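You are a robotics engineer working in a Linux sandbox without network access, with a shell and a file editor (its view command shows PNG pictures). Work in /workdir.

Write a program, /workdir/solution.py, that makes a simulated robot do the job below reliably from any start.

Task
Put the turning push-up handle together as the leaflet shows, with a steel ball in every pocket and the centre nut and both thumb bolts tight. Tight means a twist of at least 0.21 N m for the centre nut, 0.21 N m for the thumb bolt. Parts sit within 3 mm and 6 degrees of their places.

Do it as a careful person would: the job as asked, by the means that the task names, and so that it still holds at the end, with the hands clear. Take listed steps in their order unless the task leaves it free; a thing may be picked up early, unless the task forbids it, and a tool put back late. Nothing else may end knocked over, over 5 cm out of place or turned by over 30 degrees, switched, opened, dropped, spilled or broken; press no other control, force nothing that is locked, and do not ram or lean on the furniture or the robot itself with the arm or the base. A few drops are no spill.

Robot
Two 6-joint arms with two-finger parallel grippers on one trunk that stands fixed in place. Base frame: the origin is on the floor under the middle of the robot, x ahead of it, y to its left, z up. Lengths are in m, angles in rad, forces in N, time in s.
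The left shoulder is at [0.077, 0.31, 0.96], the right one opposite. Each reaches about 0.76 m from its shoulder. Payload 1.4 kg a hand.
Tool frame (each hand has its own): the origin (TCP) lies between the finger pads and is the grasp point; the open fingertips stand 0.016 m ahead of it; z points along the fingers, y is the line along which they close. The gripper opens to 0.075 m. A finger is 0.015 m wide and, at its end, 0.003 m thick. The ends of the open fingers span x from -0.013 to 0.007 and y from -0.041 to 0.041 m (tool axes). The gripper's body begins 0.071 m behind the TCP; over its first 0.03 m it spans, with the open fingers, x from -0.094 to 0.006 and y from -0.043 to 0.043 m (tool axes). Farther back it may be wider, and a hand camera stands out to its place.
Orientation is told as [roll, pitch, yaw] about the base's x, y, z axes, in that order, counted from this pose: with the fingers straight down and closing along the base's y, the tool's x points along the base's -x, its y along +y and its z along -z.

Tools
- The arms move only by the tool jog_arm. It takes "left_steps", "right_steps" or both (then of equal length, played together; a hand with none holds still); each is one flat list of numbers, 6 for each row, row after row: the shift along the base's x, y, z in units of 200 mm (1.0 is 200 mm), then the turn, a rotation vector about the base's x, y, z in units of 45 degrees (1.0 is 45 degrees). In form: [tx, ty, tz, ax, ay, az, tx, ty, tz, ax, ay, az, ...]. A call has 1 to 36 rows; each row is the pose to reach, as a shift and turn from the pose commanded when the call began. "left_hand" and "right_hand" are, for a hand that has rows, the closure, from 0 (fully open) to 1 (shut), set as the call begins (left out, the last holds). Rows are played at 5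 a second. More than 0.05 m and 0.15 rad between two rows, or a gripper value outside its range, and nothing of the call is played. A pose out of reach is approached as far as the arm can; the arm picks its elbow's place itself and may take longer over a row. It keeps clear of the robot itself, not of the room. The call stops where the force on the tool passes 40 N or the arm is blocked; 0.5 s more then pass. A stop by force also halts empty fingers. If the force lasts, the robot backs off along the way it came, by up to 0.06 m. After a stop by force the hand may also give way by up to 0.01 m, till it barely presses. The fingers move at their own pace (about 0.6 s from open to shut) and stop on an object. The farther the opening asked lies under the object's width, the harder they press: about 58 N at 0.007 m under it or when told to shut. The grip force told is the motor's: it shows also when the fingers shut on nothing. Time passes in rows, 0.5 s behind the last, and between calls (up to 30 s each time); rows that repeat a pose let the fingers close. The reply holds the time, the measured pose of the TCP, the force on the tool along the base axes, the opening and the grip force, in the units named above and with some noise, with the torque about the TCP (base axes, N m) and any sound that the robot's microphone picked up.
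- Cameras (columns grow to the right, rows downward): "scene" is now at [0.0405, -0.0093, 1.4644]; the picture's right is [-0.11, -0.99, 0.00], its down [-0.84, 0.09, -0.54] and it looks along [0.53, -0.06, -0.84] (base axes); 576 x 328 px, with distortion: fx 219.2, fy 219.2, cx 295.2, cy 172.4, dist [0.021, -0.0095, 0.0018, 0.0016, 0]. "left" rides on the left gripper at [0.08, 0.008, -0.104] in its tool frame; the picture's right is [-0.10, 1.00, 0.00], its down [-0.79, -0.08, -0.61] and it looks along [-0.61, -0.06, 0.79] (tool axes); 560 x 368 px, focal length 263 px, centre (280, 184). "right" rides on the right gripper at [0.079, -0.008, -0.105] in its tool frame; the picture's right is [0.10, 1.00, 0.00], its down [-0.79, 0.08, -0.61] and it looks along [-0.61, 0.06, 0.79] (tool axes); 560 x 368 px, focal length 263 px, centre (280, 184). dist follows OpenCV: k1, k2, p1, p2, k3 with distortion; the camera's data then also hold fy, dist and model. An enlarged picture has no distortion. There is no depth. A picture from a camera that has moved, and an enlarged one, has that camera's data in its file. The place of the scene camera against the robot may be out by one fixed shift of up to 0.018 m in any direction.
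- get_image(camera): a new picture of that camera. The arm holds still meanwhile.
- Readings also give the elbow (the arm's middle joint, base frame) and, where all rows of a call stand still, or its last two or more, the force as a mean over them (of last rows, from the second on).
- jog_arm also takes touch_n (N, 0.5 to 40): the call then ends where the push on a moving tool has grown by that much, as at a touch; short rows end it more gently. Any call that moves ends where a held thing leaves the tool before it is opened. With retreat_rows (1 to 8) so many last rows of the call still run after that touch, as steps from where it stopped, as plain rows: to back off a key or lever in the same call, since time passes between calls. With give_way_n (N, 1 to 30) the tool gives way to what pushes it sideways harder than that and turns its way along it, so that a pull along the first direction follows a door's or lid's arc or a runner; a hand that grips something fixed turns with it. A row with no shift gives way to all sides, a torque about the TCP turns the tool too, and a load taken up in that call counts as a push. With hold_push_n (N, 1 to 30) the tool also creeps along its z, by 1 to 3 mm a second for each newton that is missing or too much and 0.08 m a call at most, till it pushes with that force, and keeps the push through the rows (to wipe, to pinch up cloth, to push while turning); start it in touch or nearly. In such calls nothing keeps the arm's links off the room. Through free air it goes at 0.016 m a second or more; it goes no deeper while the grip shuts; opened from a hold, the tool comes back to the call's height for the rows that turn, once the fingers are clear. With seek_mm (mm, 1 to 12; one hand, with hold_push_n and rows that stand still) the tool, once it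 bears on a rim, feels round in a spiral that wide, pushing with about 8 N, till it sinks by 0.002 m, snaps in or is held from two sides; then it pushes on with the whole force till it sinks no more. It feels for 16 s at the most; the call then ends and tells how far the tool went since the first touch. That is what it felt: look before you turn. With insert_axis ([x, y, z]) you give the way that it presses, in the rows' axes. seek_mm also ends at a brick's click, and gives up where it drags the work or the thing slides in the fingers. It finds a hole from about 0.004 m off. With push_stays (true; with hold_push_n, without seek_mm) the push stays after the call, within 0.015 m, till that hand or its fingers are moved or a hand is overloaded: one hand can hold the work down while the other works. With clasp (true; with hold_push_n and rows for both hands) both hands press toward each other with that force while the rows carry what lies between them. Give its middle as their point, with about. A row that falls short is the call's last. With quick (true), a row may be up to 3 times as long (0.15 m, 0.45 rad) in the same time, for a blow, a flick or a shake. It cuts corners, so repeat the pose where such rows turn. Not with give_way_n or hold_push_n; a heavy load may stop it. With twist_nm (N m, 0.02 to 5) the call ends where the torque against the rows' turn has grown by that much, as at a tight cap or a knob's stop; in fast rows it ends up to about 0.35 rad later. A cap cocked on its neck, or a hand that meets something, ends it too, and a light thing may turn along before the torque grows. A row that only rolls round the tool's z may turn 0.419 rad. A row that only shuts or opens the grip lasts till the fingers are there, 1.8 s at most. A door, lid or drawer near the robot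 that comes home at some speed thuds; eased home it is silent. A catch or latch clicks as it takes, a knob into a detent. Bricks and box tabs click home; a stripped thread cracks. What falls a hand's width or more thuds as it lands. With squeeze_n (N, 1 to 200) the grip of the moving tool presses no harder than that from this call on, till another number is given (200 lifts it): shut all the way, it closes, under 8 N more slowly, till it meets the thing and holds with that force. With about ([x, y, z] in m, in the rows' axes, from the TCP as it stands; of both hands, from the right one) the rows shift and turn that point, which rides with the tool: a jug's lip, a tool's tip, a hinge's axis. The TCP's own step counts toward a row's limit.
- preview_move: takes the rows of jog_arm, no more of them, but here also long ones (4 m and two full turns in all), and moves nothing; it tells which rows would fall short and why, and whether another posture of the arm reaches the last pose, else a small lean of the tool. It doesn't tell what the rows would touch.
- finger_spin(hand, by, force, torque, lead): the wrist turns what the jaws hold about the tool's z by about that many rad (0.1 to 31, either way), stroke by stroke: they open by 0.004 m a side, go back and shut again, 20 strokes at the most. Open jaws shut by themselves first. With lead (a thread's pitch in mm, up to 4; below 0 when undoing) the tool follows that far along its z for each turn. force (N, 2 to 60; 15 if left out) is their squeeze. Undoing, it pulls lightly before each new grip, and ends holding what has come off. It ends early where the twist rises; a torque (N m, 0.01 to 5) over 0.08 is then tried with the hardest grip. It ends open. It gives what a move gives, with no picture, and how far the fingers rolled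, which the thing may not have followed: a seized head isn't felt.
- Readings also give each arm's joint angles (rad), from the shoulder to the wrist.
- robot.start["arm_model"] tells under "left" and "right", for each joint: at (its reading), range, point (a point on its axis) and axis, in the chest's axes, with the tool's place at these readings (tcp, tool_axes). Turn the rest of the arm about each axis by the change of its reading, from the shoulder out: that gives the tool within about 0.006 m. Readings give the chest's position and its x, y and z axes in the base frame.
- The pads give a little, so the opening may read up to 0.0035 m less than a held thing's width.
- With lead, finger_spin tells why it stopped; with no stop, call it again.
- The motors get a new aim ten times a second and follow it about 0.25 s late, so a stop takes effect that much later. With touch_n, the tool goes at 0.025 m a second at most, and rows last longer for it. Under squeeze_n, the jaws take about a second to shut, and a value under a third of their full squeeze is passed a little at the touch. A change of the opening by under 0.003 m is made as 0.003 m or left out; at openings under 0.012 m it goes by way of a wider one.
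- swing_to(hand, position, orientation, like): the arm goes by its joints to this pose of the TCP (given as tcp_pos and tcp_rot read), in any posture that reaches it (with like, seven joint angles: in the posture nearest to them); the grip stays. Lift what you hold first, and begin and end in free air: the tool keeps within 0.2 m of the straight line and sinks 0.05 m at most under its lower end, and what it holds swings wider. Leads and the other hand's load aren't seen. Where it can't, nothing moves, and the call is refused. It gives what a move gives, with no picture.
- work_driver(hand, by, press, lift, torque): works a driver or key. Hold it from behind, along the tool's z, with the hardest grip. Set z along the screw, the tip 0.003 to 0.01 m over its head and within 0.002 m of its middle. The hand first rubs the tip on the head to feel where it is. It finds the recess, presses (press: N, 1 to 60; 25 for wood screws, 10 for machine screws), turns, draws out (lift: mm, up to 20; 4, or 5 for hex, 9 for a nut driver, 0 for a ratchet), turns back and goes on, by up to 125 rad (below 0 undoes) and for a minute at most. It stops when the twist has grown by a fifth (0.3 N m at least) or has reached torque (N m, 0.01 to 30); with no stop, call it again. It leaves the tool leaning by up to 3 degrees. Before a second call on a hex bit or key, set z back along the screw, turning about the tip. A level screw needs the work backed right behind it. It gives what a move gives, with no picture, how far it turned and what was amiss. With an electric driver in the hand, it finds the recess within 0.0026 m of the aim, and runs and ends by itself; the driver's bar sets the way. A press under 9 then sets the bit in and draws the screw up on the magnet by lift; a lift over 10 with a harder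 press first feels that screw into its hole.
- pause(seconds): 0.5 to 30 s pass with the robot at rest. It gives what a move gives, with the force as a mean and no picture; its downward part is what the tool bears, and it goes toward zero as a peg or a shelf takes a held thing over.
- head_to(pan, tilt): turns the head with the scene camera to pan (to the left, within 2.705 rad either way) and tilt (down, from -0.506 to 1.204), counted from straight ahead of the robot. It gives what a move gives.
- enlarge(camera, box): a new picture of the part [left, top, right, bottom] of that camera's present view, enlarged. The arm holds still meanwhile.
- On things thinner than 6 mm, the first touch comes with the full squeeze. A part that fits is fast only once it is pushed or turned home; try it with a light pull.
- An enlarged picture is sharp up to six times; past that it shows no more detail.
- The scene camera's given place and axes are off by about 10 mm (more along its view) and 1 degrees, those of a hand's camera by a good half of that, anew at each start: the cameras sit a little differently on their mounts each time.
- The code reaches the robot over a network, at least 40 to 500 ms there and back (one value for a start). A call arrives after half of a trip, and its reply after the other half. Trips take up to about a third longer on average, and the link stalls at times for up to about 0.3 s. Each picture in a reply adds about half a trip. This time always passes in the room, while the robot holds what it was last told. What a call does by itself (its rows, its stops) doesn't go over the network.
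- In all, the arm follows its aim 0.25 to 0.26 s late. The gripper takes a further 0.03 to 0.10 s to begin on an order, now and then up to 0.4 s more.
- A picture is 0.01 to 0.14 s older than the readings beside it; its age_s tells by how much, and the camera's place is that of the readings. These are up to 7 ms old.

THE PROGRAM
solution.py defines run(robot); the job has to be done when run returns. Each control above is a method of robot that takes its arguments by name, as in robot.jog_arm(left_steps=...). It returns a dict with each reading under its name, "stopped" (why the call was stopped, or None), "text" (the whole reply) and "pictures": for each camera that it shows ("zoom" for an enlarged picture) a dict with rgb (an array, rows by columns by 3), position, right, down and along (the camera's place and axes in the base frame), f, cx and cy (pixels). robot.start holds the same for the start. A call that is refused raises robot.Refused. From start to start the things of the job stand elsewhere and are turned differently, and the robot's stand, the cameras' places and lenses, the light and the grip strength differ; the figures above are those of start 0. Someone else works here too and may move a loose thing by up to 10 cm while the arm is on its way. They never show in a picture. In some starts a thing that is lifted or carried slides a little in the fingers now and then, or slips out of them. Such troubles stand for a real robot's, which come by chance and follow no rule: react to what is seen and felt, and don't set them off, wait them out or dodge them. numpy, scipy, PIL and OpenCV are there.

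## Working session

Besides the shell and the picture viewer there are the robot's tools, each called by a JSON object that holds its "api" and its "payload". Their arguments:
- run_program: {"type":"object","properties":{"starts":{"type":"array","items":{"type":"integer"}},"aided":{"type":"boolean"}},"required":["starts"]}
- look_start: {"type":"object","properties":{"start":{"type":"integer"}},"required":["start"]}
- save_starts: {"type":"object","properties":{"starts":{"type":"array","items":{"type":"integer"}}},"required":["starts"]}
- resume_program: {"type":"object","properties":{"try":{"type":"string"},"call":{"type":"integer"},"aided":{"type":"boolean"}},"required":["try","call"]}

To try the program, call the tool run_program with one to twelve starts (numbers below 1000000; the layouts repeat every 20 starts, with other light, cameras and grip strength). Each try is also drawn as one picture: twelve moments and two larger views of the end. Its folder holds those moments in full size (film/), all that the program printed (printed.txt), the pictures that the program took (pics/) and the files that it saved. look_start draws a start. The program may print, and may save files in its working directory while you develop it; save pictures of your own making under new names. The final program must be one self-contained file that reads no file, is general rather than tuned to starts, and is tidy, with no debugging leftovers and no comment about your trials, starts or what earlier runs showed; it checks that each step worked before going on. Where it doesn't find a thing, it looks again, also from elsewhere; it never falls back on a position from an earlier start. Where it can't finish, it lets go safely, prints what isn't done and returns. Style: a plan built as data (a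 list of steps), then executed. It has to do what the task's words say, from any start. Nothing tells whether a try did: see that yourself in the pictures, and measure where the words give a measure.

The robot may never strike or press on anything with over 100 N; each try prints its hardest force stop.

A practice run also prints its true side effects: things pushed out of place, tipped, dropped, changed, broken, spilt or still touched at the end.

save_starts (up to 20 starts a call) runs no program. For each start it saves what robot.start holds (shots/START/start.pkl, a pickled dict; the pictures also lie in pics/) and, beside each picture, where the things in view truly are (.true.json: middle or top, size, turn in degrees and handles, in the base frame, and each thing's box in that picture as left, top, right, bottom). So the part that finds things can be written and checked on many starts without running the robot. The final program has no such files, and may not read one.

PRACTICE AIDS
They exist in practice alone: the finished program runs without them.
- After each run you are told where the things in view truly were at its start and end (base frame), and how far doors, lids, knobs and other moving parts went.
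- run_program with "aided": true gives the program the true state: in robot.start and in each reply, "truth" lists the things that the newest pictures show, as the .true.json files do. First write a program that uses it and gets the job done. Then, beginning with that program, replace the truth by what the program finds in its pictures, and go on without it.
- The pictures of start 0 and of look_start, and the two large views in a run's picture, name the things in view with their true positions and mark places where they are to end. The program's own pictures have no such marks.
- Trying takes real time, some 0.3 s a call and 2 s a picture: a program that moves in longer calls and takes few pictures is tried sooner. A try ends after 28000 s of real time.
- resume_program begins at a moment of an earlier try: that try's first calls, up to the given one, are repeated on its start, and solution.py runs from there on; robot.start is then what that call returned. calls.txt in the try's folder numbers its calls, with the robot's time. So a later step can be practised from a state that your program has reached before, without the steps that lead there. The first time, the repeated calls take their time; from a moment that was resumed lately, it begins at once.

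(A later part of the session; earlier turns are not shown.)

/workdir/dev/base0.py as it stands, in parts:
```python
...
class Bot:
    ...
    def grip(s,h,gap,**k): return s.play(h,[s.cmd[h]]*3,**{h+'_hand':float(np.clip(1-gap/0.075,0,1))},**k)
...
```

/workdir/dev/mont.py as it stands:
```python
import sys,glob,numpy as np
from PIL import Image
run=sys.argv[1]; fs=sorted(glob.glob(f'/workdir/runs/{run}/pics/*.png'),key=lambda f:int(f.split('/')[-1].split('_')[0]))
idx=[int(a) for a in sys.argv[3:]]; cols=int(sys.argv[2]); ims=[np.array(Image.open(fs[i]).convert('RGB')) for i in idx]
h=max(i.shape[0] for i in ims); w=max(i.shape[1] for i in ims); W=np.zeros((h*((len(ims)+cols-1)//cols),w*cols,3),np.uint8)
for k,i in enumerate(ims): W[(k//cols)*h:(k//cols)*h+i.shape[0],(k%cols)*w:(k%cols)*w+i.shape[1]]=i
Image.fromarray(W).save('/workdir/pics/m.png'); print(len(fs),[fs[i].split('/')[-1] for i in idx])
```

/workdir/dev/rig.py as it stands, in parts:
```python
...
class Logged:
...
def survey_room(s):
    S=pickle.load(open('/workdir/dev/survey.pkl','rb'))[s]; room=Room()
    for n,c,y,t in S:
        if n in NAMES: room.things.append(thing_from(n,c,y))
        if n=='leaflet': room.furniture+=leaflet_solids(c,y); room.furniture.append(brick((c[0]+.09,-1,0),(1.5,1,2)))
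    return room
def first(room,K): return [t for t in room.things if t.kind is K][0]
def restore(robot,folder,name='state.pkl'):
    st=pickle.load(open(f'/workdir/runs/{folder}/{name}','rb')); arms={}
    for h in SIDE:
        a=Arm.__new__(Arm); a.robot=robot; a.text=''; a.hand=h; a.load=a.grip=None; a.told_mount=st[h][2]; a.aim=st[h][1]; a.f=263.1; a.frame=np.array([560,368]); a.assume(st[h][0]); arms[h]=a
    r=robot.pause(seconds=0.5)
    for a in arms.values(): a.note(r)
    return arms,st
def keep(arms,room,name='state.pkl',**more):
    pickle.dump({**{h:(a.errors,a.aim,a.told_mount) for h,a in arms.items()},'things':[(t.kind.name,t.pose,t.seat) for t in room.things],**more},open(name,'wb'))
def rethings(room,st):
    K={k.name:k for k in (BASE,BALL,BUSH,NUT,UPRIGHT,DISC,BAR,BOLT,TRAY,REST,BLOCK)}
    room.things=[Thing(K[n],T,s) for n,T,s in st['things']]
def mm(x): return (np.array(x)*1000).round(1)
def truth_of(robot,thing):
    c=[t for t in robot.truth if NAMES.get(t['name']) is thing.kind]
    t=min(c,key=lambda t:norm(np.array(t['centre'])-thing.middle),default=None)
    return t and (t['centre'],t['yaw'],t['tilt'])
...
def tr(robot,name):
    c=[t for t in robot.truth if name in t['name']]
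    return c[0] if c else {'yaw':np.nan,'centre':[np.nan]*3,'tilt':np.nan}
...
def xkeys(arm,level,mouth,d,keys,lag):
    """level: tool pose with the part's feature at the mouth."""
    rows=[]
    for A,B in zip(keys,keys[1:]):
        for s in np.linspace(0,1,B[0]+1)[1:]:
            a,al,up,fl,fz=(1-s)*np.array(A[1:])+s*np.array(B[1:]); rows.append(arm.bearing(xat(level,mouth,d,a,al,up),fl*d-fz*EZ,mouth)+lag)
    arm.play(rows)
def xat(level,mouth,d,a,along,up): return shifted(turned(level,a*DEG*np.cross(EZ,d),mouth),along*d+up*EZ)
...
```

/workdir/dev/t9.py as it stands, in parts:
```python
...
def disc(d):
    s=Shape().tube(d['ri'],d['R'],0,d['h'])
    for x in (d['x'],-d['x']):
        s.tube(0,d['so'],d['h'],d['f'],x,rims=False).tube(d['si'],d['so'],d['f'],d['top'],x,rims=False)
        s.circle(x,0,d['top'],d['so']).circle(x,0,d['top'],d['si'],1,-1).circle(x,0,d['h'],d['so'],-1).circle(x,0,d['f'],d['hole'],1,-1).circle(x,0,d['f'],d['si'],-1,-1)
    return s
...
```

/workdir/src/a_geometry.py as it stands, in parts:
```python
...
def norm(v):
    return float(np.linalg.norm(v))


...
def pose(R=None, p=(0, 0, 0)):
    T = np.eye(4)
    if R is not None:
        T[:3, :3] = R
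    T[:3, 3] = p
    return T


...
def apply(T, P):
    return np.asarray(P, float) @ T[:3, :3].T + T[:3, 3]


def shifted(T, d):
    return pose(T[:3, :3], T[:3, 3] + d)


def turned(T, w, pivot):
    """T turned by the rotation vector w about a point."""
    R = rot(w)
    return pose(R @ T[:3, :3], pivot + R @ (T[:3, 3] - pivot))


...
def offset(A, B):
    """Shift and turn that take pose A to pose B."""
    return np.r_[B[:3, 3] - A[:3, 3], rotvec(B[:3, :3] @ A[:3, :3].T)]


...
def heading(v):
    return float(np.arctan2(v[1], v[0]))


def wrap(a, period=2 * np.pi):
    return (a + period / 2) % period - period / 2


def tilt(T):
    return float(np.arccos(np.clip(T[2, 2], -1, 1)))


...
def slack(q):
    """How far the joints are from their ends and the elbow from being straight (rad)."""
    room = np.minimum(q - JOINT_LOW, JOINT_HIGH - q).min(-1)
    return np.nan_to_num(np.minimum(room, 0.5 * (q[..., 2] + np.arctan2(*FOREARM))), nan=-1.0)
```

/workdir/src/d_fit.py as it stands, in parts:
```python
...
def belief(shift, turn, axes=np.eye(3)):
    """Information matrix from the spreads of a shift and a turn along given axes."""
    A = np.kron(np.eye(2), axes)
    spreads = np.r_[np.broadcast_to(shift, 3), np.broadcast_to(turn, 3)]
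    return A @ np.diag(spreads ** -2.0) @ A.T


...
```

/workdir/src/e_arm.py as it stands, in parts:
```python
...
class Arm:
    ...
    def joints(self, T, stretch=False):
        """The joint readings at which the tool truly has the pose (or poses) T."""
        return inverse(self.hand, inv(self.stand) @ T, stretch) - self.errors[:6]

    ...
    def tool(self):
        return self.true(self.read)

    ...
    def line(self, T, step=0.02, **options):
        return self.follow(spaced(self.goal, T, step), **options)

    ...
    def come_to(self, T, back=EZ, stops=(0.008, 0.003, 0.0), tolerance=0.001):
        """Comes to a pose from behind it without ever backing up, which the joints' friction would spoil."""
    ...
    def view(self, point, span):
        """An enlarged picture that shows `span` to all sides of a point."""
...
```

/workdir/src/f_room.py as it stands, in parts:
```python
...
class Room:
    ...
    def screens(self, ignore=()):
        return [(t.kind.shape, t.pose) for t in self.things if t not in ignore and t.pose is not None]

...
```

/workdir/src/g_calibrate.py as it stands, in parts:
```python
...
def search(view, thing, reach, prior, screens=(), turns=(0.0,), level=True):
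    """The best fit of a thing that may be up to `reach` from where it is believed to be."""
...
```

View /workdir/pics/m.png

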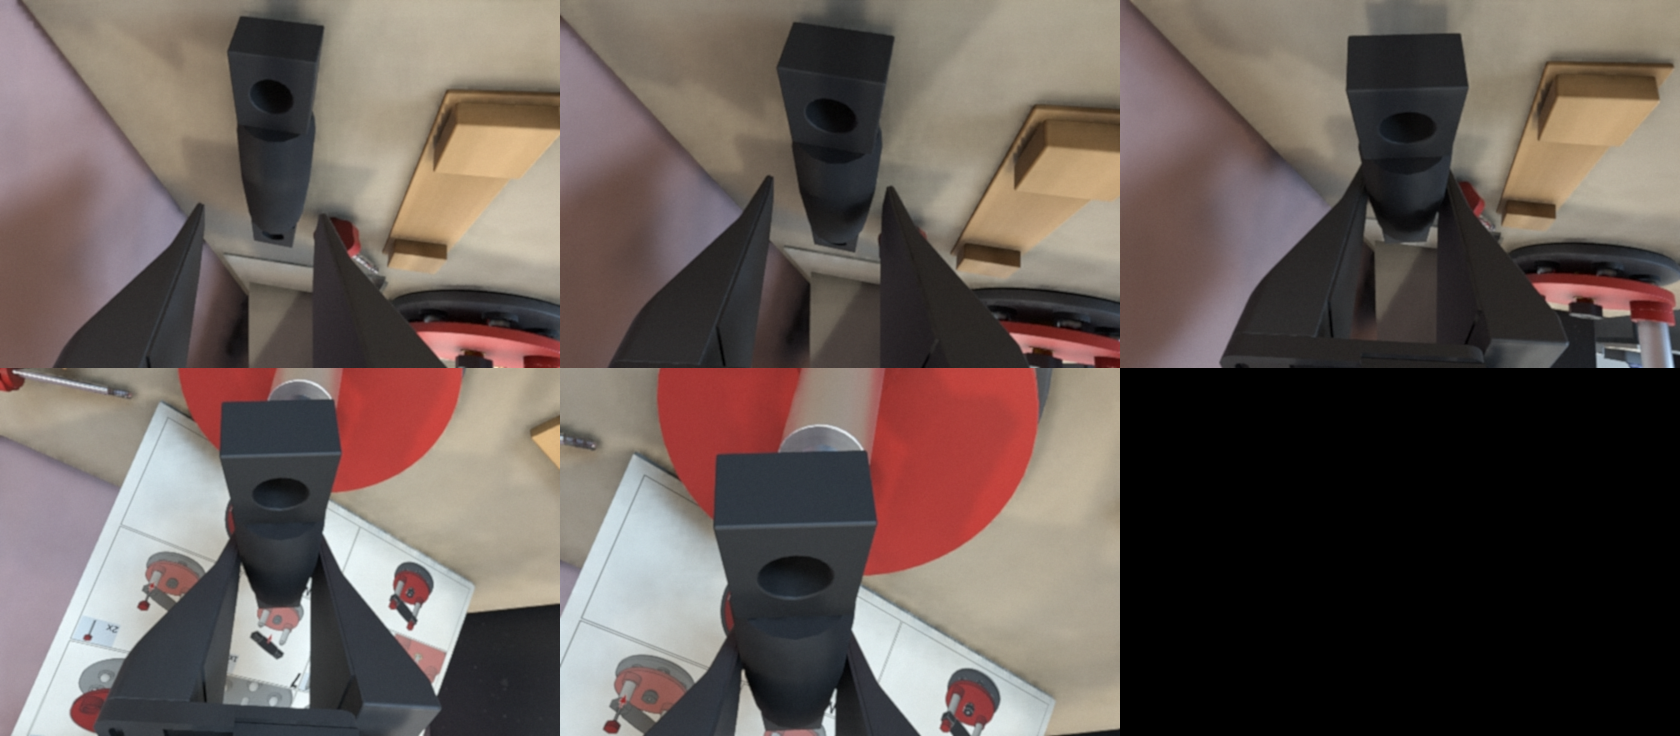

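```bash
cd /workdir; tail -3 runs/025_start10/calls.txt | cut -c1-200; cat > solution.py <<'E'
exec(open('/workdir/dev/rig.py').read())
def run(robot):
    robot=Logged(robot); room=survey_room(10)
    arms,st=restore(robot,'025_start10'); rethings(room,st); base=first(room,BASE); disc=first(room,DISC); bar=first(room,BAR)
    ups=[t for t in room.things if t.kind is UPRIGHT]
    arm=arms['right']; arm.load,arm.grip,tg=bar,st['grip'],st['tg']
    def held():
        v=arm.view(apply(arm.held,(-.03,0,0)) if (arm.grip[0,0]<0) else apply(arm.held,(.03,0,0)),.06); T=arm.held
        pr=belief(.003,[.3,.04,.02],T[:3,:3])
        f=max([fit([v],BAR.shape,T@pose(rx(a*DEG)),pr,T) for a in (-20,-10,0,10,20)],key=lambda f:f.quality)
        g=inv(v.tool)@f.pose; print('held',round(f.quality,2),f.count,mm(offset(T,f.pose)),'tilt',tilt(f.pose)/DEG,truth_of(robot,bar),np.sqrt(np.diag(np.linalg.inv(f.weight+pr)))*1000); arm.grip=g; bar.pose=arm.held
    held(); hover=shifted(tg,.035*EZ)@inv(arm.grip); arm.line(hover); held()
    X,Y=tg[:3,0],tg[:3,1]; X=X*np.sign(X[0])
    for dx,dy,dz in ((0,.03,0),(0,-.03,0),(.03,.03,.02),(.03,0,.04),(0,.04,.04),(.05,.035,.0)):
        T=shifted(hover,dx*X+dy*Y+dz*EZ); print('slack',slack(arm.joints(T)))
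        if slack(arm.joints(T))<.05: continue
        arm.line(T); bar.pose=arm.held; v=arm.view(disc.middle+.05*EZ,.09)
        for u in ups:
            f=search(v,u,.004,belief([.003,.003,.001],.005),room.screens([u])); print(dx,dy,dz,'upright',round(f.quality,2),f.count,f.pose[:3,3],np.sqrt(np.diag(np.linalg.inv(f.weight+belief([.003,.003,.001],.005))))[:3]*1000)
        f=search(v,disc,.004,belief(.003,[.005,.005,.02]),room.screens([disc])); print('   disc',round(f.quality,2),f.count,f.pose[:3,3],heading(f.pose[:3,0])/DEG)
    arm.line(hover)
    keep(arms,room,grip=arm.grip,tg=tg); print('calls',robot.n)
E
```

```text
488 884.5 s jog_arm
489 884.7 s enlarge
490 885.1 s enlarge
```

{"api": "resume_program", "payload": {"try": "025_start10", "call": 490, "aided": true}}

```text
start 10: the program ran to its end; ended at 901 s after 17 calls; force stops 0; side effects: push grip is still touched; picture: runs/026_start10/film.png
truly, at the start (base frame, m): handle base middle [0.48, -0.025, 0.767], turned -90.0 degrees; steel ball middle [0.29, 0.172, 0.748], turned 173.0 degrees; steel ball middle [0.336, 0.04, 0.748], turned 17.0 degrees; steel ball middle [0.391, 0.312, 0.748], turned 170.0 degrees; steel ball middle [0.477, 0.204, 0.748], turned -116.0 degrees; steel ball middle [0.346, 0.172, 0.756], turned -14.0 degrees; steel ball middle [0.305, -0.012, 0.748], turned 50.0 degrees; bronze bush middle [0.494, 0.101, 0.753], turned -49.0 degrees; turning disc middle [0.377, -0.262, 0.753], turned 4.0 degrees; grip bar middle [0.653, -0.262, 0.756], turned 82.0 degrees; upright middle [0.344, 0.285, 0.77], turned -175.0 degrees; upright middle [0.48, 0.252, 0.77], turned 96.0 degrees; centre nut middle [0.332, -0.107, 0.748], turned 3.0 degrees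; thumb bolt middle [0.607, -0.155, 0.749], turned 20.0 degrees; thumb bolt middle [0.552, -0.341, 0.749], turned -86.0 degrees; leaflet middle [0.654, 0.115, 0.882], turned -90.0 degrees
truly, at the end (base frame, m): handle base middle [0.483, -0.022, 0.767], turned -92.0 degrees; bronze bush middle [0.483, -0.022, 0.765], turned 124.0 degrees; turning disc middle [0.484, -0.021, 0.781], turned 32.0 degrees; grip bar middle [0.477, -0.025, 0.869], turned 32.0 degrees; upright middle [0.531, 0.007, 0.816], turned 151.0 degrees; upright middle [0.437, -0.049, 0.815], turned 131.0 degrees; centre nut middle [0.483, -0.022, 0.786], turned 36.0 degrees; thumb bolt middle [0.607, -0.155, 0.749], turned 20.0 degrees; thumb bolt middle [0.552, -0.341, 0.749], turned -86.0 degrees; leaflet middle [0.654, 0.115, 0.882], turned -90.0 degrees; pencil middle [0.37, 0.7, 0.964], turned -100.0 degrees
held 0.88 207 [   1.6    0.5    0.6 -167.3 -123.8  -16.6] tilt 13.36152539945569 ([0.478, -0.025, 0.87], 31.0, 14) [ 0.2446  0.1613  0.2049 11.1159  7.165   1.8688]
held 0.89 208 [ 0.  -0.1  0.  -1.7 -0.3 -2.1] tilt 1.3596305818177659 ([0.477, -0.024, 0.871], 32.0, 2) [ 0.2206  0.1784  0.2056 10.6985  7.253   1.8349]
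slack 0.5897894188703856
0 0.03 0 upright 0.9 21 [0.5311 0.0074 0.7854] [1.9108 0.8345 0.8547]
0 0.03 0 upright 0.6 89 [ 0.4376 -0.0484  0.7847] [0.6909 0.3007 0.7185]
   disc 0.89 87 [ 0.4847 -0.0194  0.7679] 32.31525559008528
slack 0.5863550745272513
0 -0.03 0 upright 0.0 0 [0.5297 0.0044 0.7854] [3. 3. 1.]
0 -0.03 0 upright 0.76 80 [ 0.4371 -0.0506  0.7847] [0.4257 0.5904 0.7263]
   disc 0.96 70 [ 0.4851 -0.0213  0.7677] 32.62072787812626
slack 0.4537295824631766
0.03 0.03 0.02 upright 0.78 41 [0.5302 0.0077 0.7854] [1.3707 0.597  0.8964]
0.03 0.03 0.02 upright 0.0 0 [ 0.4357 -0.0495  0.7842] [3. 3. 1.]
   disc 0.94 64 [ 0.4845 -0.0193  0.7673] 32.492590525434835
slack 0.41965446064325923
0.03 0 0.04 upright 0.0 0 [0.5312 0.01   0.7854] [3. 3. 1.]
0.03 0 0.04 upright 0.0 0 [ 0.4357 -0.0495  0.7842] [3. 3. 1.]
   disc 0.9 57 [ 0.4864 -0.0204  0.7676] 32.27688112618757
slack 0.5292129165426316
0 0.04 0.04 upright 0.75 55 [0.5326 0.0081 0.7855] [1.3642 0.5751 0.8743]
0 0.04 0.04 upright 0.76 31 [ 0.4383 -0.0477  0.7843] [0.7702 0.3884 0.9553]
   disc 0.94 75 [ 0.4856 -0.0191  0.7678] 32.36088859475006
slack 0.3987209028869933
0.05 0.035 0.0 upright 0.84 68 [0.5323 0.0062 0.7857] [1.3208 0.4978 0.8071]
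0.05 0.035 0.0 upright 0.0 0 [ 0.4357 -0.0495  0.7842] [3. 3. 1.]
   disc 0.87 69 [ 0.4859 -0.0213  0.7682] 32.327847293061495
calls 17
```

```bash
cd /workdir; python3 dev/mont.py 026_start10 3 -7 -6 -5 -4 -2 -1
```

```text
9 ['558_zoom.png', '560_zoom.png', '562_zoom.png', '564_zoom.png', '568_zoom.png', '570_zoom.png']
```

View /workdir/pics/m.png

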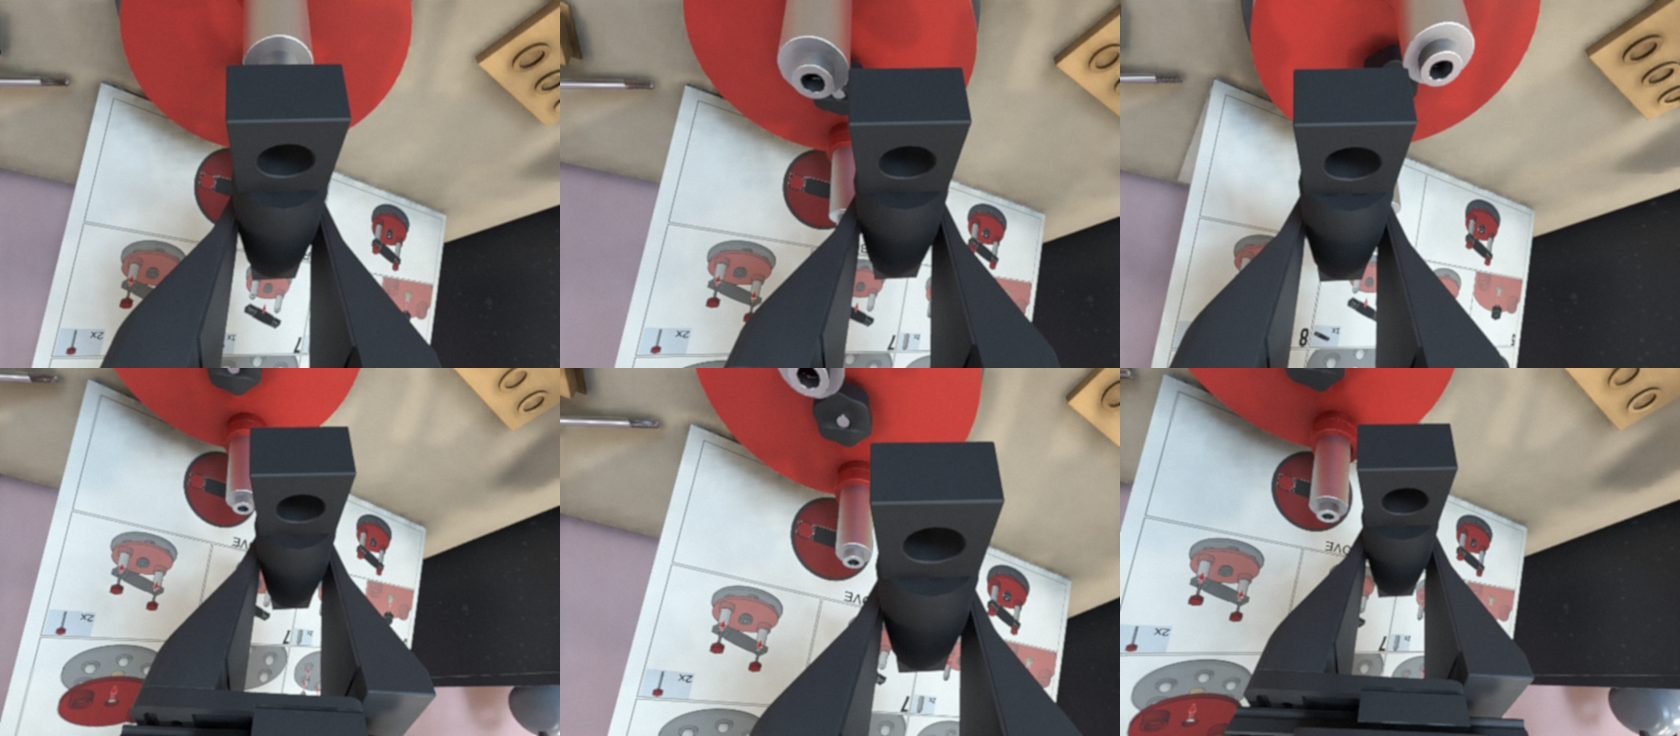

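```bash
cd /workdir; cat > solution.py <<'E'
exec(open('/workdir/dev/rig.py').read())
def run(robot):
    robot=Logged(robot); room=survey_room(10)
    arms,st=restore(robot,'026_start10'); rethings(room,st); base=first(room,BASE); disc=first(room,DISC); bar=first(room,BAR)
    ups=[t for t in room.things if t.kind is UPRIGHT]
    arm=arms['right']; arm.load,arm.grip,tg=bar,st['grip'],st['tg']
    def held():
        v=arm.view(apply(arm.held,(-.03,0,0)) if (arm.grip[0,0]<0) else apply(arm.held,(.03,0,0)),.06); T=arm.held
        pr=belief(.003,[.3,.04,.02],T[:3,:3])
        f=max([fit([v],BAR.shape,T@pose(rx(a*DEG)),pr,T) for a in (-10,0,10)],key=lambda f:f.quality)
        g=inv(v.tool)@f.pose; print('  held',round(f.quality,2),mm(offset(T,f.pose))); arm.grip=g; bar.pose=arm.held
    X,Y=tg[:3,0],tg[:3,1]; X=X*np.sign(X[0]); Y=np.cross(EZ,X)
    def measure():
        vs=[]; hover=shifted(tg,.03*EZ)@inv(arm.grip)
        for dx,dy,dz in ((0.01,.037,0.01),(0,-.028,0)):
            arm.line(shifted(hover,dx*X+dy*Y+dz*EZ)); v=arm.view(disc.middle+.06*EZ,.07); v.screens.append((BAR.shape,v.tool@arm.grip)); vs.append(v)
        for u in ups:
            f=fit(vs,UPRIGHT.shape,u.pose,belief([.003,.003,.001],.01),screens=room.screens([u,bar])); u.pose=f.pose; print('  upright',round(f.quality,2),f.count,apply(f.pose,(0,0,SPIGOT_TOP)))
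        a,b=[apply(u.pose,(0,0,SPIGOT_TOP)) for u in ups]; print('  span',norm(a-b),heading(a-b)/DEG)
        arm.line(hover); held()
        return pose(rz(wrap(heading(a-b)-heading(tg[:3,0]),np.pi))@tg[:3,:3],(a+b)/2+BAR_HALF*EZ)
    def state(l,top):
        arm.view(bar.middle,.06); print('   ',l,mm(offset(top,arm.held)[:3]),(offset(top,arm.held)[3:]/DEG).round(1),'F',arm.force,truth_of(robot,bar),[ (t['centre'],t['tilt']) for t in robot.truth if t['name']=='upright'],tr(robot,'disc')['yaw'])
    KB=[(0,12,.003,.005,0,0),(6,12,.003,-.001,0,.5),(14,12,-.002,-.002,-.5,.8),(14,0,0,-.004,0,1.5),(8,0,0,-.006,0,3.)]
    KA=[(0,0,0,.003,0,0),(6,0,0,0,0,.5),(8,0,0,-.003,0,1.5),(8,0,0,-.006,0,3)]
    for K,e,yaw in ((KA,(0,0),0),(KB,(0,0),0),(KB,(.0012,0),0),(KB,(0,.0012),0),(KB,(0,-.0012),0),(KB,(0,0),1.2)):
        print('TRY',len(K),e,yaw); top=measure(); top2=turned(shifted(top,e[0]*X+e[1]*Y),yaw*DEG*EZ,top[:3,3]); mouth=top2[:3,3]-BAR_HALF*EZ; level=top2@inv(arm.grip); d=Y
        arm.line(xat(level,mouth,d,K[0][1],K[0][2],.016),.005); arm.come_to(xat(level,mouth,d,*K[0][1:4]),tolerance=.0006); lag=arm.lag(); state('over',top)
        for i in range(len(K)-1): xkeys(arm,level,mouth,d,K[i:i+2],lag); state(i,top)
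        xkeys(arm,level,mouth,d,[K[-1],(8,0,0,-.006,0,-.5),(12,0,0,.016,0,-1)],lag); state('up',top)
E
```

```text
(no output)
```

{"api": "resume_program", "payload": {"try": "026_start10", "call": 507, "aided": true}}

```text
start 10: the program ran to its end; ended at 1064 s after 123 calls; force stops 0; side effects: push grip is still touched; picture: runs/027_start10/film.png
truly, at the start (base frame, m): handle base middle [0.48, -0.025, 0.767], turned -90.0 degrees; steel ball middle [0.29, 0.172, 0.748], turned 173.0 degrees; steel ball middle [0.336, 0.04, 0.748], turned 17.0 degrees; steel ball middle [0.391, 0.312, 0.748], turned 170.0 degrees; steel ball middle [0.477, 0.204, 0.748], turned -116.0 degrees; steel ball middle [0.346, 0.172, 0.756], turned -14.0 degrees; steel ball middle [0.305, -0.012, 0.748], turned 50.0 degrees; bronze bush middle [0.494, 0.101, 0.753], turned -49.0 degrees; turning disc middle [0.377, -0.262, 0.753], turned 4.0 degrees; grip bar middle [0.653, -0.262, 0.756], turned 82.0 degrees; upright middle [0.344, 0.285, 0.77], turned -175.0 degrees; upright middle [0.48, 0.252, 0.77], turned 96.0 degrees; centre nut middle [0.332, -0.107, 0.748], turned 3.0 degrees; thumb bolt middle [0.607, -0.155, 0.749], turned 20.0 degrees; thumb bolt middle [0.552, -0.341, 0.749], turned -86.0 degrees; leaflet middle [0.654, 0.115, 0.882], turned -90.0 degrees
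truly, at the end (base frame, m): handle base middle [0.484, -0.022, 0.767], turned -92.0 degrees; turning disc middle [0.484, -0.021, 0.781], turned 32.0 degrees; grip bar middle [0.49, -0.014, 0.867], turned 33.0 degrees; upright middle [0.531, 0.008, 0.815], turned 149.0 degrees; upright middle [0.438, -0.049, 0.815], turned 131.0 degrees; centre nut middle [0.484, -0.022, 0.786], turned 36.0 degrees; thumb bolt middle [0.607, -0.155, 0.749], turned 20.0 degrees; thumb bolt middle [0.552, -0.341, 0.749], turned -86.0 degrees; leaflet middle [0.654, 0.115, 0.882], turned -90.0 degrees; pencil middle [0.37, 0.7, 0.964], turned -100.0 degrees
.532, 0.008, 0.815], 1), ([0.437, -0.049, 0.815], 0)] 32.0
    up [ 0.6  3.1 13. ] [ 0.2 -0.1  0.3] F [ 1.   0.4 -2.7] ([0.488, -0.014, 0.867], 32.0, 2) [([0.531, 0.007, 0.815], 0), ([0.437, -0.049, 0.815], 0)] 32.0
TRY 5 (0, -0.0012) 0
  upright 0.71 79 [0.5301 0.0074 0.8463]
  upright 0.66 97 [ 0.4389 -0.0482  0.8446]
  span 0.10683866168195719 31.35026769439688
  held 0.66 [ -1.3  -0.6   0.3 -53.6 -13.4  -2.8]
    over [-3.   1.9  3. ] [-10.1  -6.3   0.1] F [-3.  -2.4 -1.1] ([0.487, -0.014, 0.857], 32.0, 13) [([0.531, 0.007, 0.815], 0), ([0.437, -0.049, 0.815], 0)] 32.0
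    0 [-1.8  2.1  0.7] [-10.1  -6.4   0. ] F [-5.9 -3.9 -0.2] ([0.487, -0.014, 0.855], 32.0, 13) [([0.531, 0.007, 0.815], 0), ([0.437, -0.049, 0.815], 0)] 32.0
    1 [-0.5  0.9  0.2] [-9.8 -6.3 -0.1] F [0.2 0.9 2.2] ([0.488, -0.015, 0.855], 32.0, 13) [([0.532, 0.007, 0.815], 1), ([0.438, -0.05, 0.815], 1)] 32.0
    2 [ 1.6 -0.3 -0.7] [-0.3 -0.6  0.3] F [-1.  -1.4  1. ] ([0.491, -0.017, 0.854], 32.0, 2) [([0.531, 0.007, 0.815], 0), ([0.437, -0.049, 0.815], 0)] 32.0
    3 [ 1.2  0.1 -1.1] [ 0.2 -0.5  0.2] F [0.1 0.7 4.7] ([0.491, -0.017, 0.854], 32.0, 1) [([0.531, 0.008, 0.815], 0), ([0.437, -0.049, 0.815], 0)] 32.0
    up [ 1.1  0.3 13.8] [0.1 0.  0.3] F [-0.4 -0.1 -0.5] ([0.491, -0.017, 0.867], 32.0, 1) [([0.531, 0.007, 0.815], 0), ([0.437, -0.049, 0.815], 0)] 32.0
TRY 5 (0, 0) 1.2
  upright 0.79 86 [0.5295 0.0074 0.8464]
  upright 0.68 88 [ 0.4392 -0.048   0.8441]
  span 0.10600433857223153 31.54070913278119
  held 0.66 [ -1.   -0.8   0.4 -14.    4.5   3.5]
    over [-2.9  3.7  4.2] [-10.1  -6.5   1.4] F [-0.6  0.5 -1.2] ([0.488, -0.013, 0.858], 33.0, 12) [([0.531, 0.007, 0.815], 0), ([0.437, -0.049, 0.815], 0)] 32.0
    0 [-4.8  4.   0.5] [-10.3  -6.2   1.4] F [-0.5 -0.1  1. ] ([0.486, -0.013, 0.854], 33.0, 12) [([0.531, 0.007, 0.815], 0), ([0.438, -0.049, 0.815], 0)] 32.0
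    1 [-2.2  1.2  0.4] [-10.2  -6.2   1.2] F [-1.1  0.   1.5] ([0.487, -0.013, 0.854], 33.0, 12) [([0.532, 0.007, 0.815], 1), ([0.438, -0.05, 0.815], 1)] 32.0
    2 [0.8 1.6 0. ] [-0.2 -0.5  1.5] F [-0.8  0.   1.9] ([0.491, -0.014, 0.854], 33.0, 1) [([0.532, 0.008, 0.815], 1), ([0.438, -0.049, 0.815], 0)] 32.0
    3 [ 0.6  1.2 -0.9] [ 0.  -0.3  1.4] F [-1.2 -1.1  3.8] ([0.491, -0.014, 0.854], 33.0, 1) [([0.532, 0.008, 0.815], 1), ([0.438, -0.049, 0.815], 0)] 32.0
    up [-0.   1.9 13.7] [-0.   0.3  1.4] F [ 0.2 -0.6 -1.7] ([0.49, -0.014, 0.867], 33.0, 1) [([0.531, 0.008, 0.815], 0), ([0.438, -0.049, 0.815], 0)] 32.0
```

```bash
cd /workdir; cut -c1-210 runs/027_start10/printed.txt | head -48; python3 dev/mont.py 027_start10 3 1 2 3 10 11 12 -8 -7 -6
```

```text
TRY 4 (0, 0) 0
  upright 0.76 74 [0.531  0.0074 0.8461]
  upright 0.63 156 [ 0.4382 -0.0484  0.8444]
  span 0.1082631504400163 31.037536852664193
  held 0.88 [ 0.  -0.1  0.  -4.5 -3.2 -0.9]
    over [-0.2 -0.3  2.4] [ 0. -0.  0.] F [ 1.4 -0.1 -0.3] ([0.484, -0.022, 0.856], 31.0, 0) [([0.531, 0.007, 0.816], 0), ([0.437, -0.049, 0.815], 0)] 32.0
    0 [-0.6 -1.2 -0.1] [0.  0.  0.3] F [-4.5 -2.4  0.7] ([0.483, -0.022, 0.854], 31.0, 0) [([0.531, 0.007, 0.815], 0), ([0.437, -0.049, 0.815], 0)] 32.0
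    1 [-0.8 -0.9 -2.1] [ 0.1 -0.1  0.3] F [2.9 2.9 2.9] ([0.483, -0.022, 0.852], 31.0, 2) [([0.531, 0.007, 0.816], 0), ([0.437, -0.049, 0.815], 0)] 32.0
    2 [-0.3 -0.7 -3.4] [ 0.1 -0.2  0.3] F [-0.5  0.4  5.2] ([0.484, -0.021, 0.851], 31.0, 3) [([0.531, 0.007, 0.816], 1), ([0.437, -0.049, 0.815], 1)] 32.0
    up [ 1.8 -0.3 10.6] [ 0.1 -0.   0.3] F [-0.3 -0.1 -2. ] ([0.485, -0.021, 0.864], 31.0, 3) [([0.531, 0.007, 0.815], 0), ([0.437, -0.049, 0.815], 0)] 32.0
TRY 5 (0, 0) 0
  upright 0.79 79 [0.5304 0.0074 0.8461]
  upright 0.63 148 [ 0.4382 -0.0482  0.8443]
  span 0.10772347914493682 31.117445201193476
  held 0.64 [ -3.5  -2.    0.2 -33.9  34.4  -5.4]
    over [-2.8  3.5  2.4] [-10.1  -6.6   0.2] F [-1.2 -1.8 -1.6] ([0.485, -0.016, 0.856], 31.0, 11) [([0.531, 0.007, 0.815], 0), ([0.437, -0.049, 0.815], 0)] 32.0
    0 [-3.1  3.4  0.4] [-10.   -6.7   0.2] F [-3.8 -3.3 -1. ] ([0.484, -0.015, 0.854], 32.0, 11) [([0.531, 0.007, 0.815], 0), ([0.437, -0.049, 0.815], 0)] 32.0
    1 [-1.2  1.2  0. ] [-9.9 -6.7  0.1] F [-0.1  1.6  0.3] ([0.485, -0.016, 0.854], 32.0, 11) [([0.531, 0.007, 0.815], 1), ([0.437, -0.05, 0.815], 1)] 32.0
    2 [ 0.5  0.  -0.1] [-0.1 -0.8  0.3] F [ 0.1 -0.1  0.3] ([0.487, -0.018, 0.854], 32.0, 0) [([0.531, 0.007, 0.815], 0), ([0.437, -0.049, 0.815], 0)] 32.0
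    3 [ 0.6  0.6 -0.8] [-0.1 -0.7  0.3] F [-2.1 -2.7  4.6] ([0.488, -0.018, 0.854], 32.0, 0) [([0.531, 0.007, 0.815], 0), ([0.437, -0.049, 0.815], 0)] 32.0
    up [ 3.   2.2 20. ] [ 0.6 -1.2  0.4] F [-0.2 -0.1 -1.6] ([0.49, -0.017, 0.873], 32.0, 1) [([0.531, 0.007, 0.815], 0), ([0.437, -0.049, 0.815], 0)] 32.0
TRY 5 (0.0012, 0) 0
  upright 0.79 80 [0.5308 0.007  0.8462]
  upright 0.68 124 [ 0.4385 -0.0485  0.8449]
  span 0.1077704034439562 31.033148744167885
  held 0.58 [-1.2 -0.8 -0.2  1.1  8.  -2.5]
    over [-2.3  3.6  2.2] [-10.4  -6.3   0.2] F [ 1.5  1.1 -0.5] ([0.486, -0.015, 0.856], 31.0, 12) [([0.531, 0.007, 0.815], 0), ([0.437, -0.049, 0.815], 0)] 32.0
    0 [-2.6  4.6 -0.3] [-9.9 -6.4  0.2] F [-5.3 -3.7 -2.2] ([0.486, -0.014, 0.854], 31.0, 12) [([0.531, 0.007, 0.815], 0), ([0.437, -0.049, 0.815], 0)] 32.0
    1 [-0.5  2.2 -0.3] [-9.7 -6.6  0.1] F [-5.3 -3.8 -0.5] ([0.487, -0.014, 0.854], 32.0, 11) [([0.531, 0.007, 0.815], 0), ([0.437, -0.049, 0.815], 0)] 32.0
    2 [ 1.5  1.2 -1. ] [ 0.4 -0.5  0.3] F [-5.8 -2.2 -0.1] ([0.49, -0.016, 0.854], 32.0, 0) [([0.531, 0.007, 0.815], 0), ([0.437, -0.049, 0.815], 0)] 32.0
    3 [ 0.7  2.  -1.4] [ 0.4 -0.5  0.4] F [-0.3 -0.4  4.6] ([0.49, -0.016, 0.854], 32.0, 0) [([0.531, 0.007, 0.815], 0), ([0.437, -0.049, 0.815], 0)] 32.0
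    up [ 1.3  1.6 15.7] [ 0.6 -0.5  0.2] F [ 2.9  1.6 -1.5] ([0.489, -0.016, 0.87], 32.0, 0) [([0.531, 0.007, 0.815], 0), ([0.437, -0.049, 0.815], 0)] 32.0
TRY 5 (0, 0.0012) 0
  upright 0.77 81 [0.5304 0.0071 0.8461]
  upright 0.69 104 [ 0.4385 -0.0483  0.8447]
  span 0.10730177791831484 31.09433856252634
  held 0.6 [-0.5 -0.3 -0.  26.4 19.5 -3.5]
    over [-3.   4.4  2.3] [-10.   -6.4   0.2] F [ 0.8  0.6 -1.1] ([0.486, -0.013, 0.857], 32.0, 13) [([0.531, 0.007, 0.815], 0), ([0.437, -0.049, 0.815], 0)] 32.0
    0 [-3.4  4.7 -0.3] [-10.   -6.4   0.2] F [ 0.5 -0.2  0.5] ([0.485, -0.013, 0.854], 32.0, 14) [([0.531, 0.007, 0.815], 0), ([0.437, -0.049, 0.815], 0)] 32.0
    1 [-1.1  2.9 -0.5] [-9.9 -6.6  0.1] F [-1.   0.3  0.8] ([0.486, -0.013, 0.854], 32.0, 14) [([0.531, 0.007, 0.815], 0), ([0.437, -0.05, 0.815], 0)] 32.0
    2 [-0.   3.  -0.6] [-0.1 -0.6  0.7] F [-1.2 -0.8  0.4] ([0.489, -0.014, 0.854], 32.0, 2) [([0.531, 0.008, 0.815], 1), ([0.437, -0.049, 0.815], 0)] 32.0
    3 [ 0.7  3.4 -0.8] [ 0.4 -0.5  0.4] F [-0.1 -0.3  4.5] ([0.489, -0.013, 0.854], 32.0, 2) [([0.532, 0.008, 0.815], 1), ([0.437, -0.049, 0.815], 0)] 32.0
    up [ 0.6  3.1 13. ] [ 0.2 -0.1  0.3] F [ 1.   0.4 -2.7] ([0.488, -0.014, 0.867], 32.0, 2) [([0.531, 0.007, 0.815], 0), ([0.437, -0.049, 0.815], 0)] 32.0
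TRY 5 (0, -0.0012) 0
  upright 0.71 79 [0.5301 0.0074 0.8463]
  upright 0.66 97 [ 0.4389 -0.0482  0.8446]
  span 0.10683866168195719 31.35026769439688
  held 0.66 [ -1.3  -0.6   0.3 -53.6 -13.4  -2.8]
53 ['578_zoom.png', '580_zoom.png', '585_zoom.png', '599_zoom.png', '604_zoom.png', '606_zoom.png', '683_zoom.png', '685_zoom.png', '689_zoom.png']
```

View /workdir/pics/m.png

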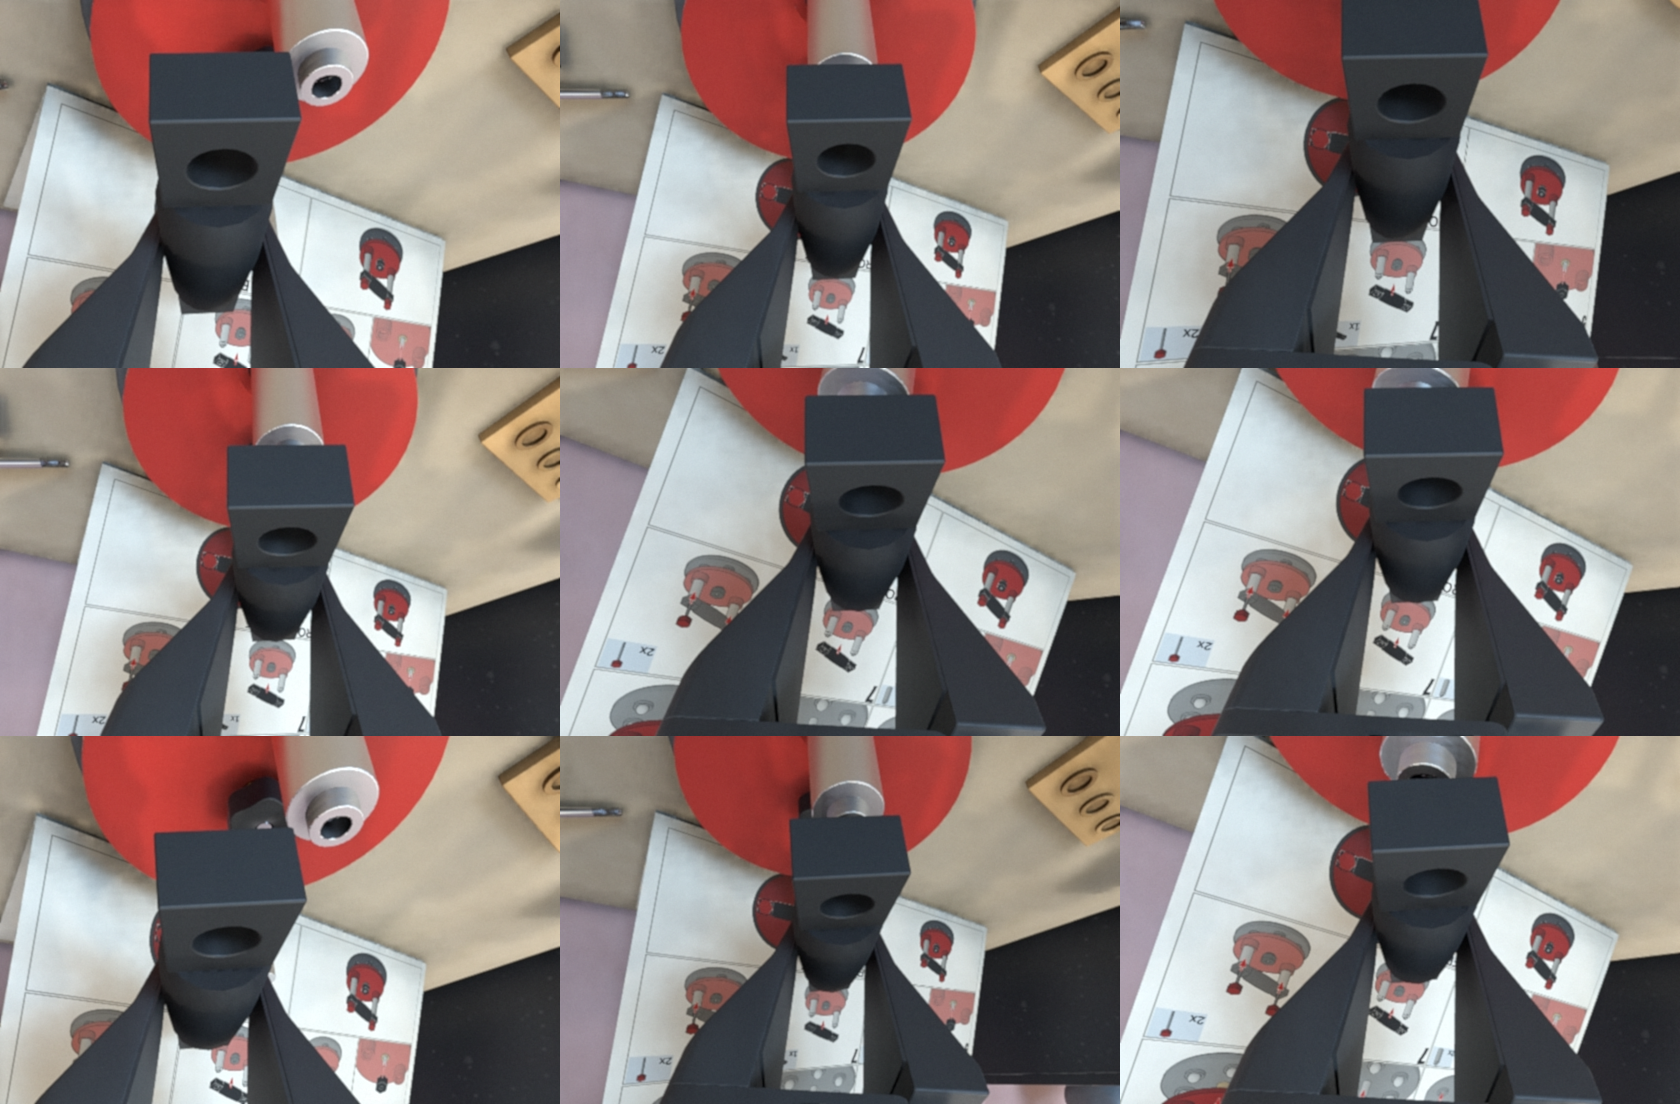

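```bash
cd /workdir; cat runs/027_start10/pics/578_zoom.json | head -c 700; echo; cat dev/lib.py | head -60
```

```text
{"position": [0.3942, -0.1154, 0.9239], "right": [-0.5689, 0.8217, 0.0356], "down": [0.3353, 0.1923, 0.9223], "along": [0.7509, 0.5365, -0.3849], "f": 396.4, "cx": 214.0, "cy": 245.7, "age_s": 0.05}
import glob,pickle,json,sys
for _f in sorted(glob.glob('/workdir/src/*.py')): exec(compile(open(_f).read(),_f,'exec'))
from PIL import Image
np.set_printoptions(precision=4,suppress=True,linewidth=170)
def load(run):
    L=pickle.load(open(f'/workdir/runs/{run}/log.pkl','rb'))
    fs=sorted(glob.glob(f'/workdir/runs/{run}/pics/*.png'),key=lambda f:int(f.split('/')[-1].split('_')[0]))
    ps=[p for e in L for p in e['reply']['pictures'].values()]
    for p,f in zip(ps[::-1],fs[::-1]): p['file']=f
    return L
def pic(e):
    p=dict(list(e['reply']['pictures'].values())[0]); p['rgb']=np.array(Image.open(p['file']).convert('RGB')); return p
def tagged(run,name): return [e for e in load(run) if e.get('tag',('',))[0]==name]
def grid(ims,cols,out='/workdir/pics/m.png'):
    h=max(i.shape[0] for i in ims); w=max(i.shape[1] for i in ims); W=np.zeros((h*((len(ims)+cols-1)//cols),w*cols,3),np.uint8)
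    for k,i in enumerate(ims): W[(k//cols)*h:(k//cols)*h+i.shape[0],(k%cols)*w:(k%cols)*w+i.shape[1]]=i
    Image.fromarray(W).save(out)
def draw(v,items,k=1,screens=(),text=''):
    im=cv2.resize(v.rgb,None,fx=k,fy=k,interpolation=cv2.INTER_CUBIC)
    for i,(sh,T) in enumerate(items):
        P,uv,n=v.trace(sh,T,screens,5)
        for u in uv: cv2.circle(im,tuple(np.round((u+.5)*k-.5).astype(int).tolist()),1 if k>1 else 0,[(0,255,0),(0,255,255),(255,255,0)][i%3],-1)
    if text: cv2.putText(im,text,(4,14),0,0.45,(255,255,0),1)
    return im
def calview(e,s):
    v=View(pic(e)); h=e['args']['camera']; c=pickle.load(open('/workdir/dev/cal.pkl','rb'))[s,h]
    X=shifted(forward(h,inverse(h,v.told@inv(c['M0']))+c['dq']),c['p0']); v.camera=X@c['M']; return v
def dims(vs,Ts,make,d,keys,prior,sigs=(4,3,2,2,1.5,1,1)):
    d=dict(d); Ts=list(Ts); T0=list(Ts); nk=len(keys)
    for sg in sigs:
        sh=make(d); shs=[make({**d,k:d[k]+1e-4}) for k in keys]; blocks=[]
        for i,(v,T) in enumerate(zip(vs,Ts)):
            P,uv,n=v.trace(sh,T,(),4); dd,w=v.find_edges(uv,n,sg); eye=apply(inv(T),v.camera[:3,3])
            rate=np.stack([((v.pixels(P+1e-5*e)-uv)*n).sum(1) for e in np.eye(3)],1)/1e-5
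            from scipy.spatial import cKDTree
            K=[]
            for s2 in shs:
                Q=apply(T,s2.outline(eye,GRAIN)[0]); dist,j=cKDTree(Q).query(P); K.append(np.where(dist<4e-4,((Q[j]-P)*rate).sum(1)/1e-4,0))
            K=np.array(K).T; sc=v.scale(T[:3,3]); K[abs(K)<0.15*sc]=0
            blocks.append((np.c_[rate,np.cross(P-T[:3,3],rate)],K,dd,w))
        N=6*len(vs)+nk; x=np.zeros(N)
        for it in range(4):
            H=np.zeros((N,N)); g=np.zeros(N); H[N-nk:,N-nk:]=np.eye(nk)*1e6
            for i,(J,K,dd,w) in enumerate(blocks):
                ix=np.r_[6*i:6*i+6,N-nk:N]; A=np.c_[J,K]; r=dd-A@x[ix]; ww=w/(1+(r/sg)**2)**2/(4*sg*sg)
                H[np.ix_(ix,ix)]+=A.T@(A*ww[:,None]); g[ix]+=A.T@(ww*dd)
                H[6*i:6*i+6,6*i:6*i+6]+=prior; g[6*i:6*i+6]+=prior@offset(Ts[i],T0[i])
            x=np.linalg.solve(H,g)
        Ts=[moved(T,x[6*i:6*i+6]) for i,T in enumerate(Ts)]
        for k,dx in zip(keys,x[N-nk:]): d[k]+=dx
    print({k:round(float(d[k])*1000,2) for k in keys})
    return d,Ts
```

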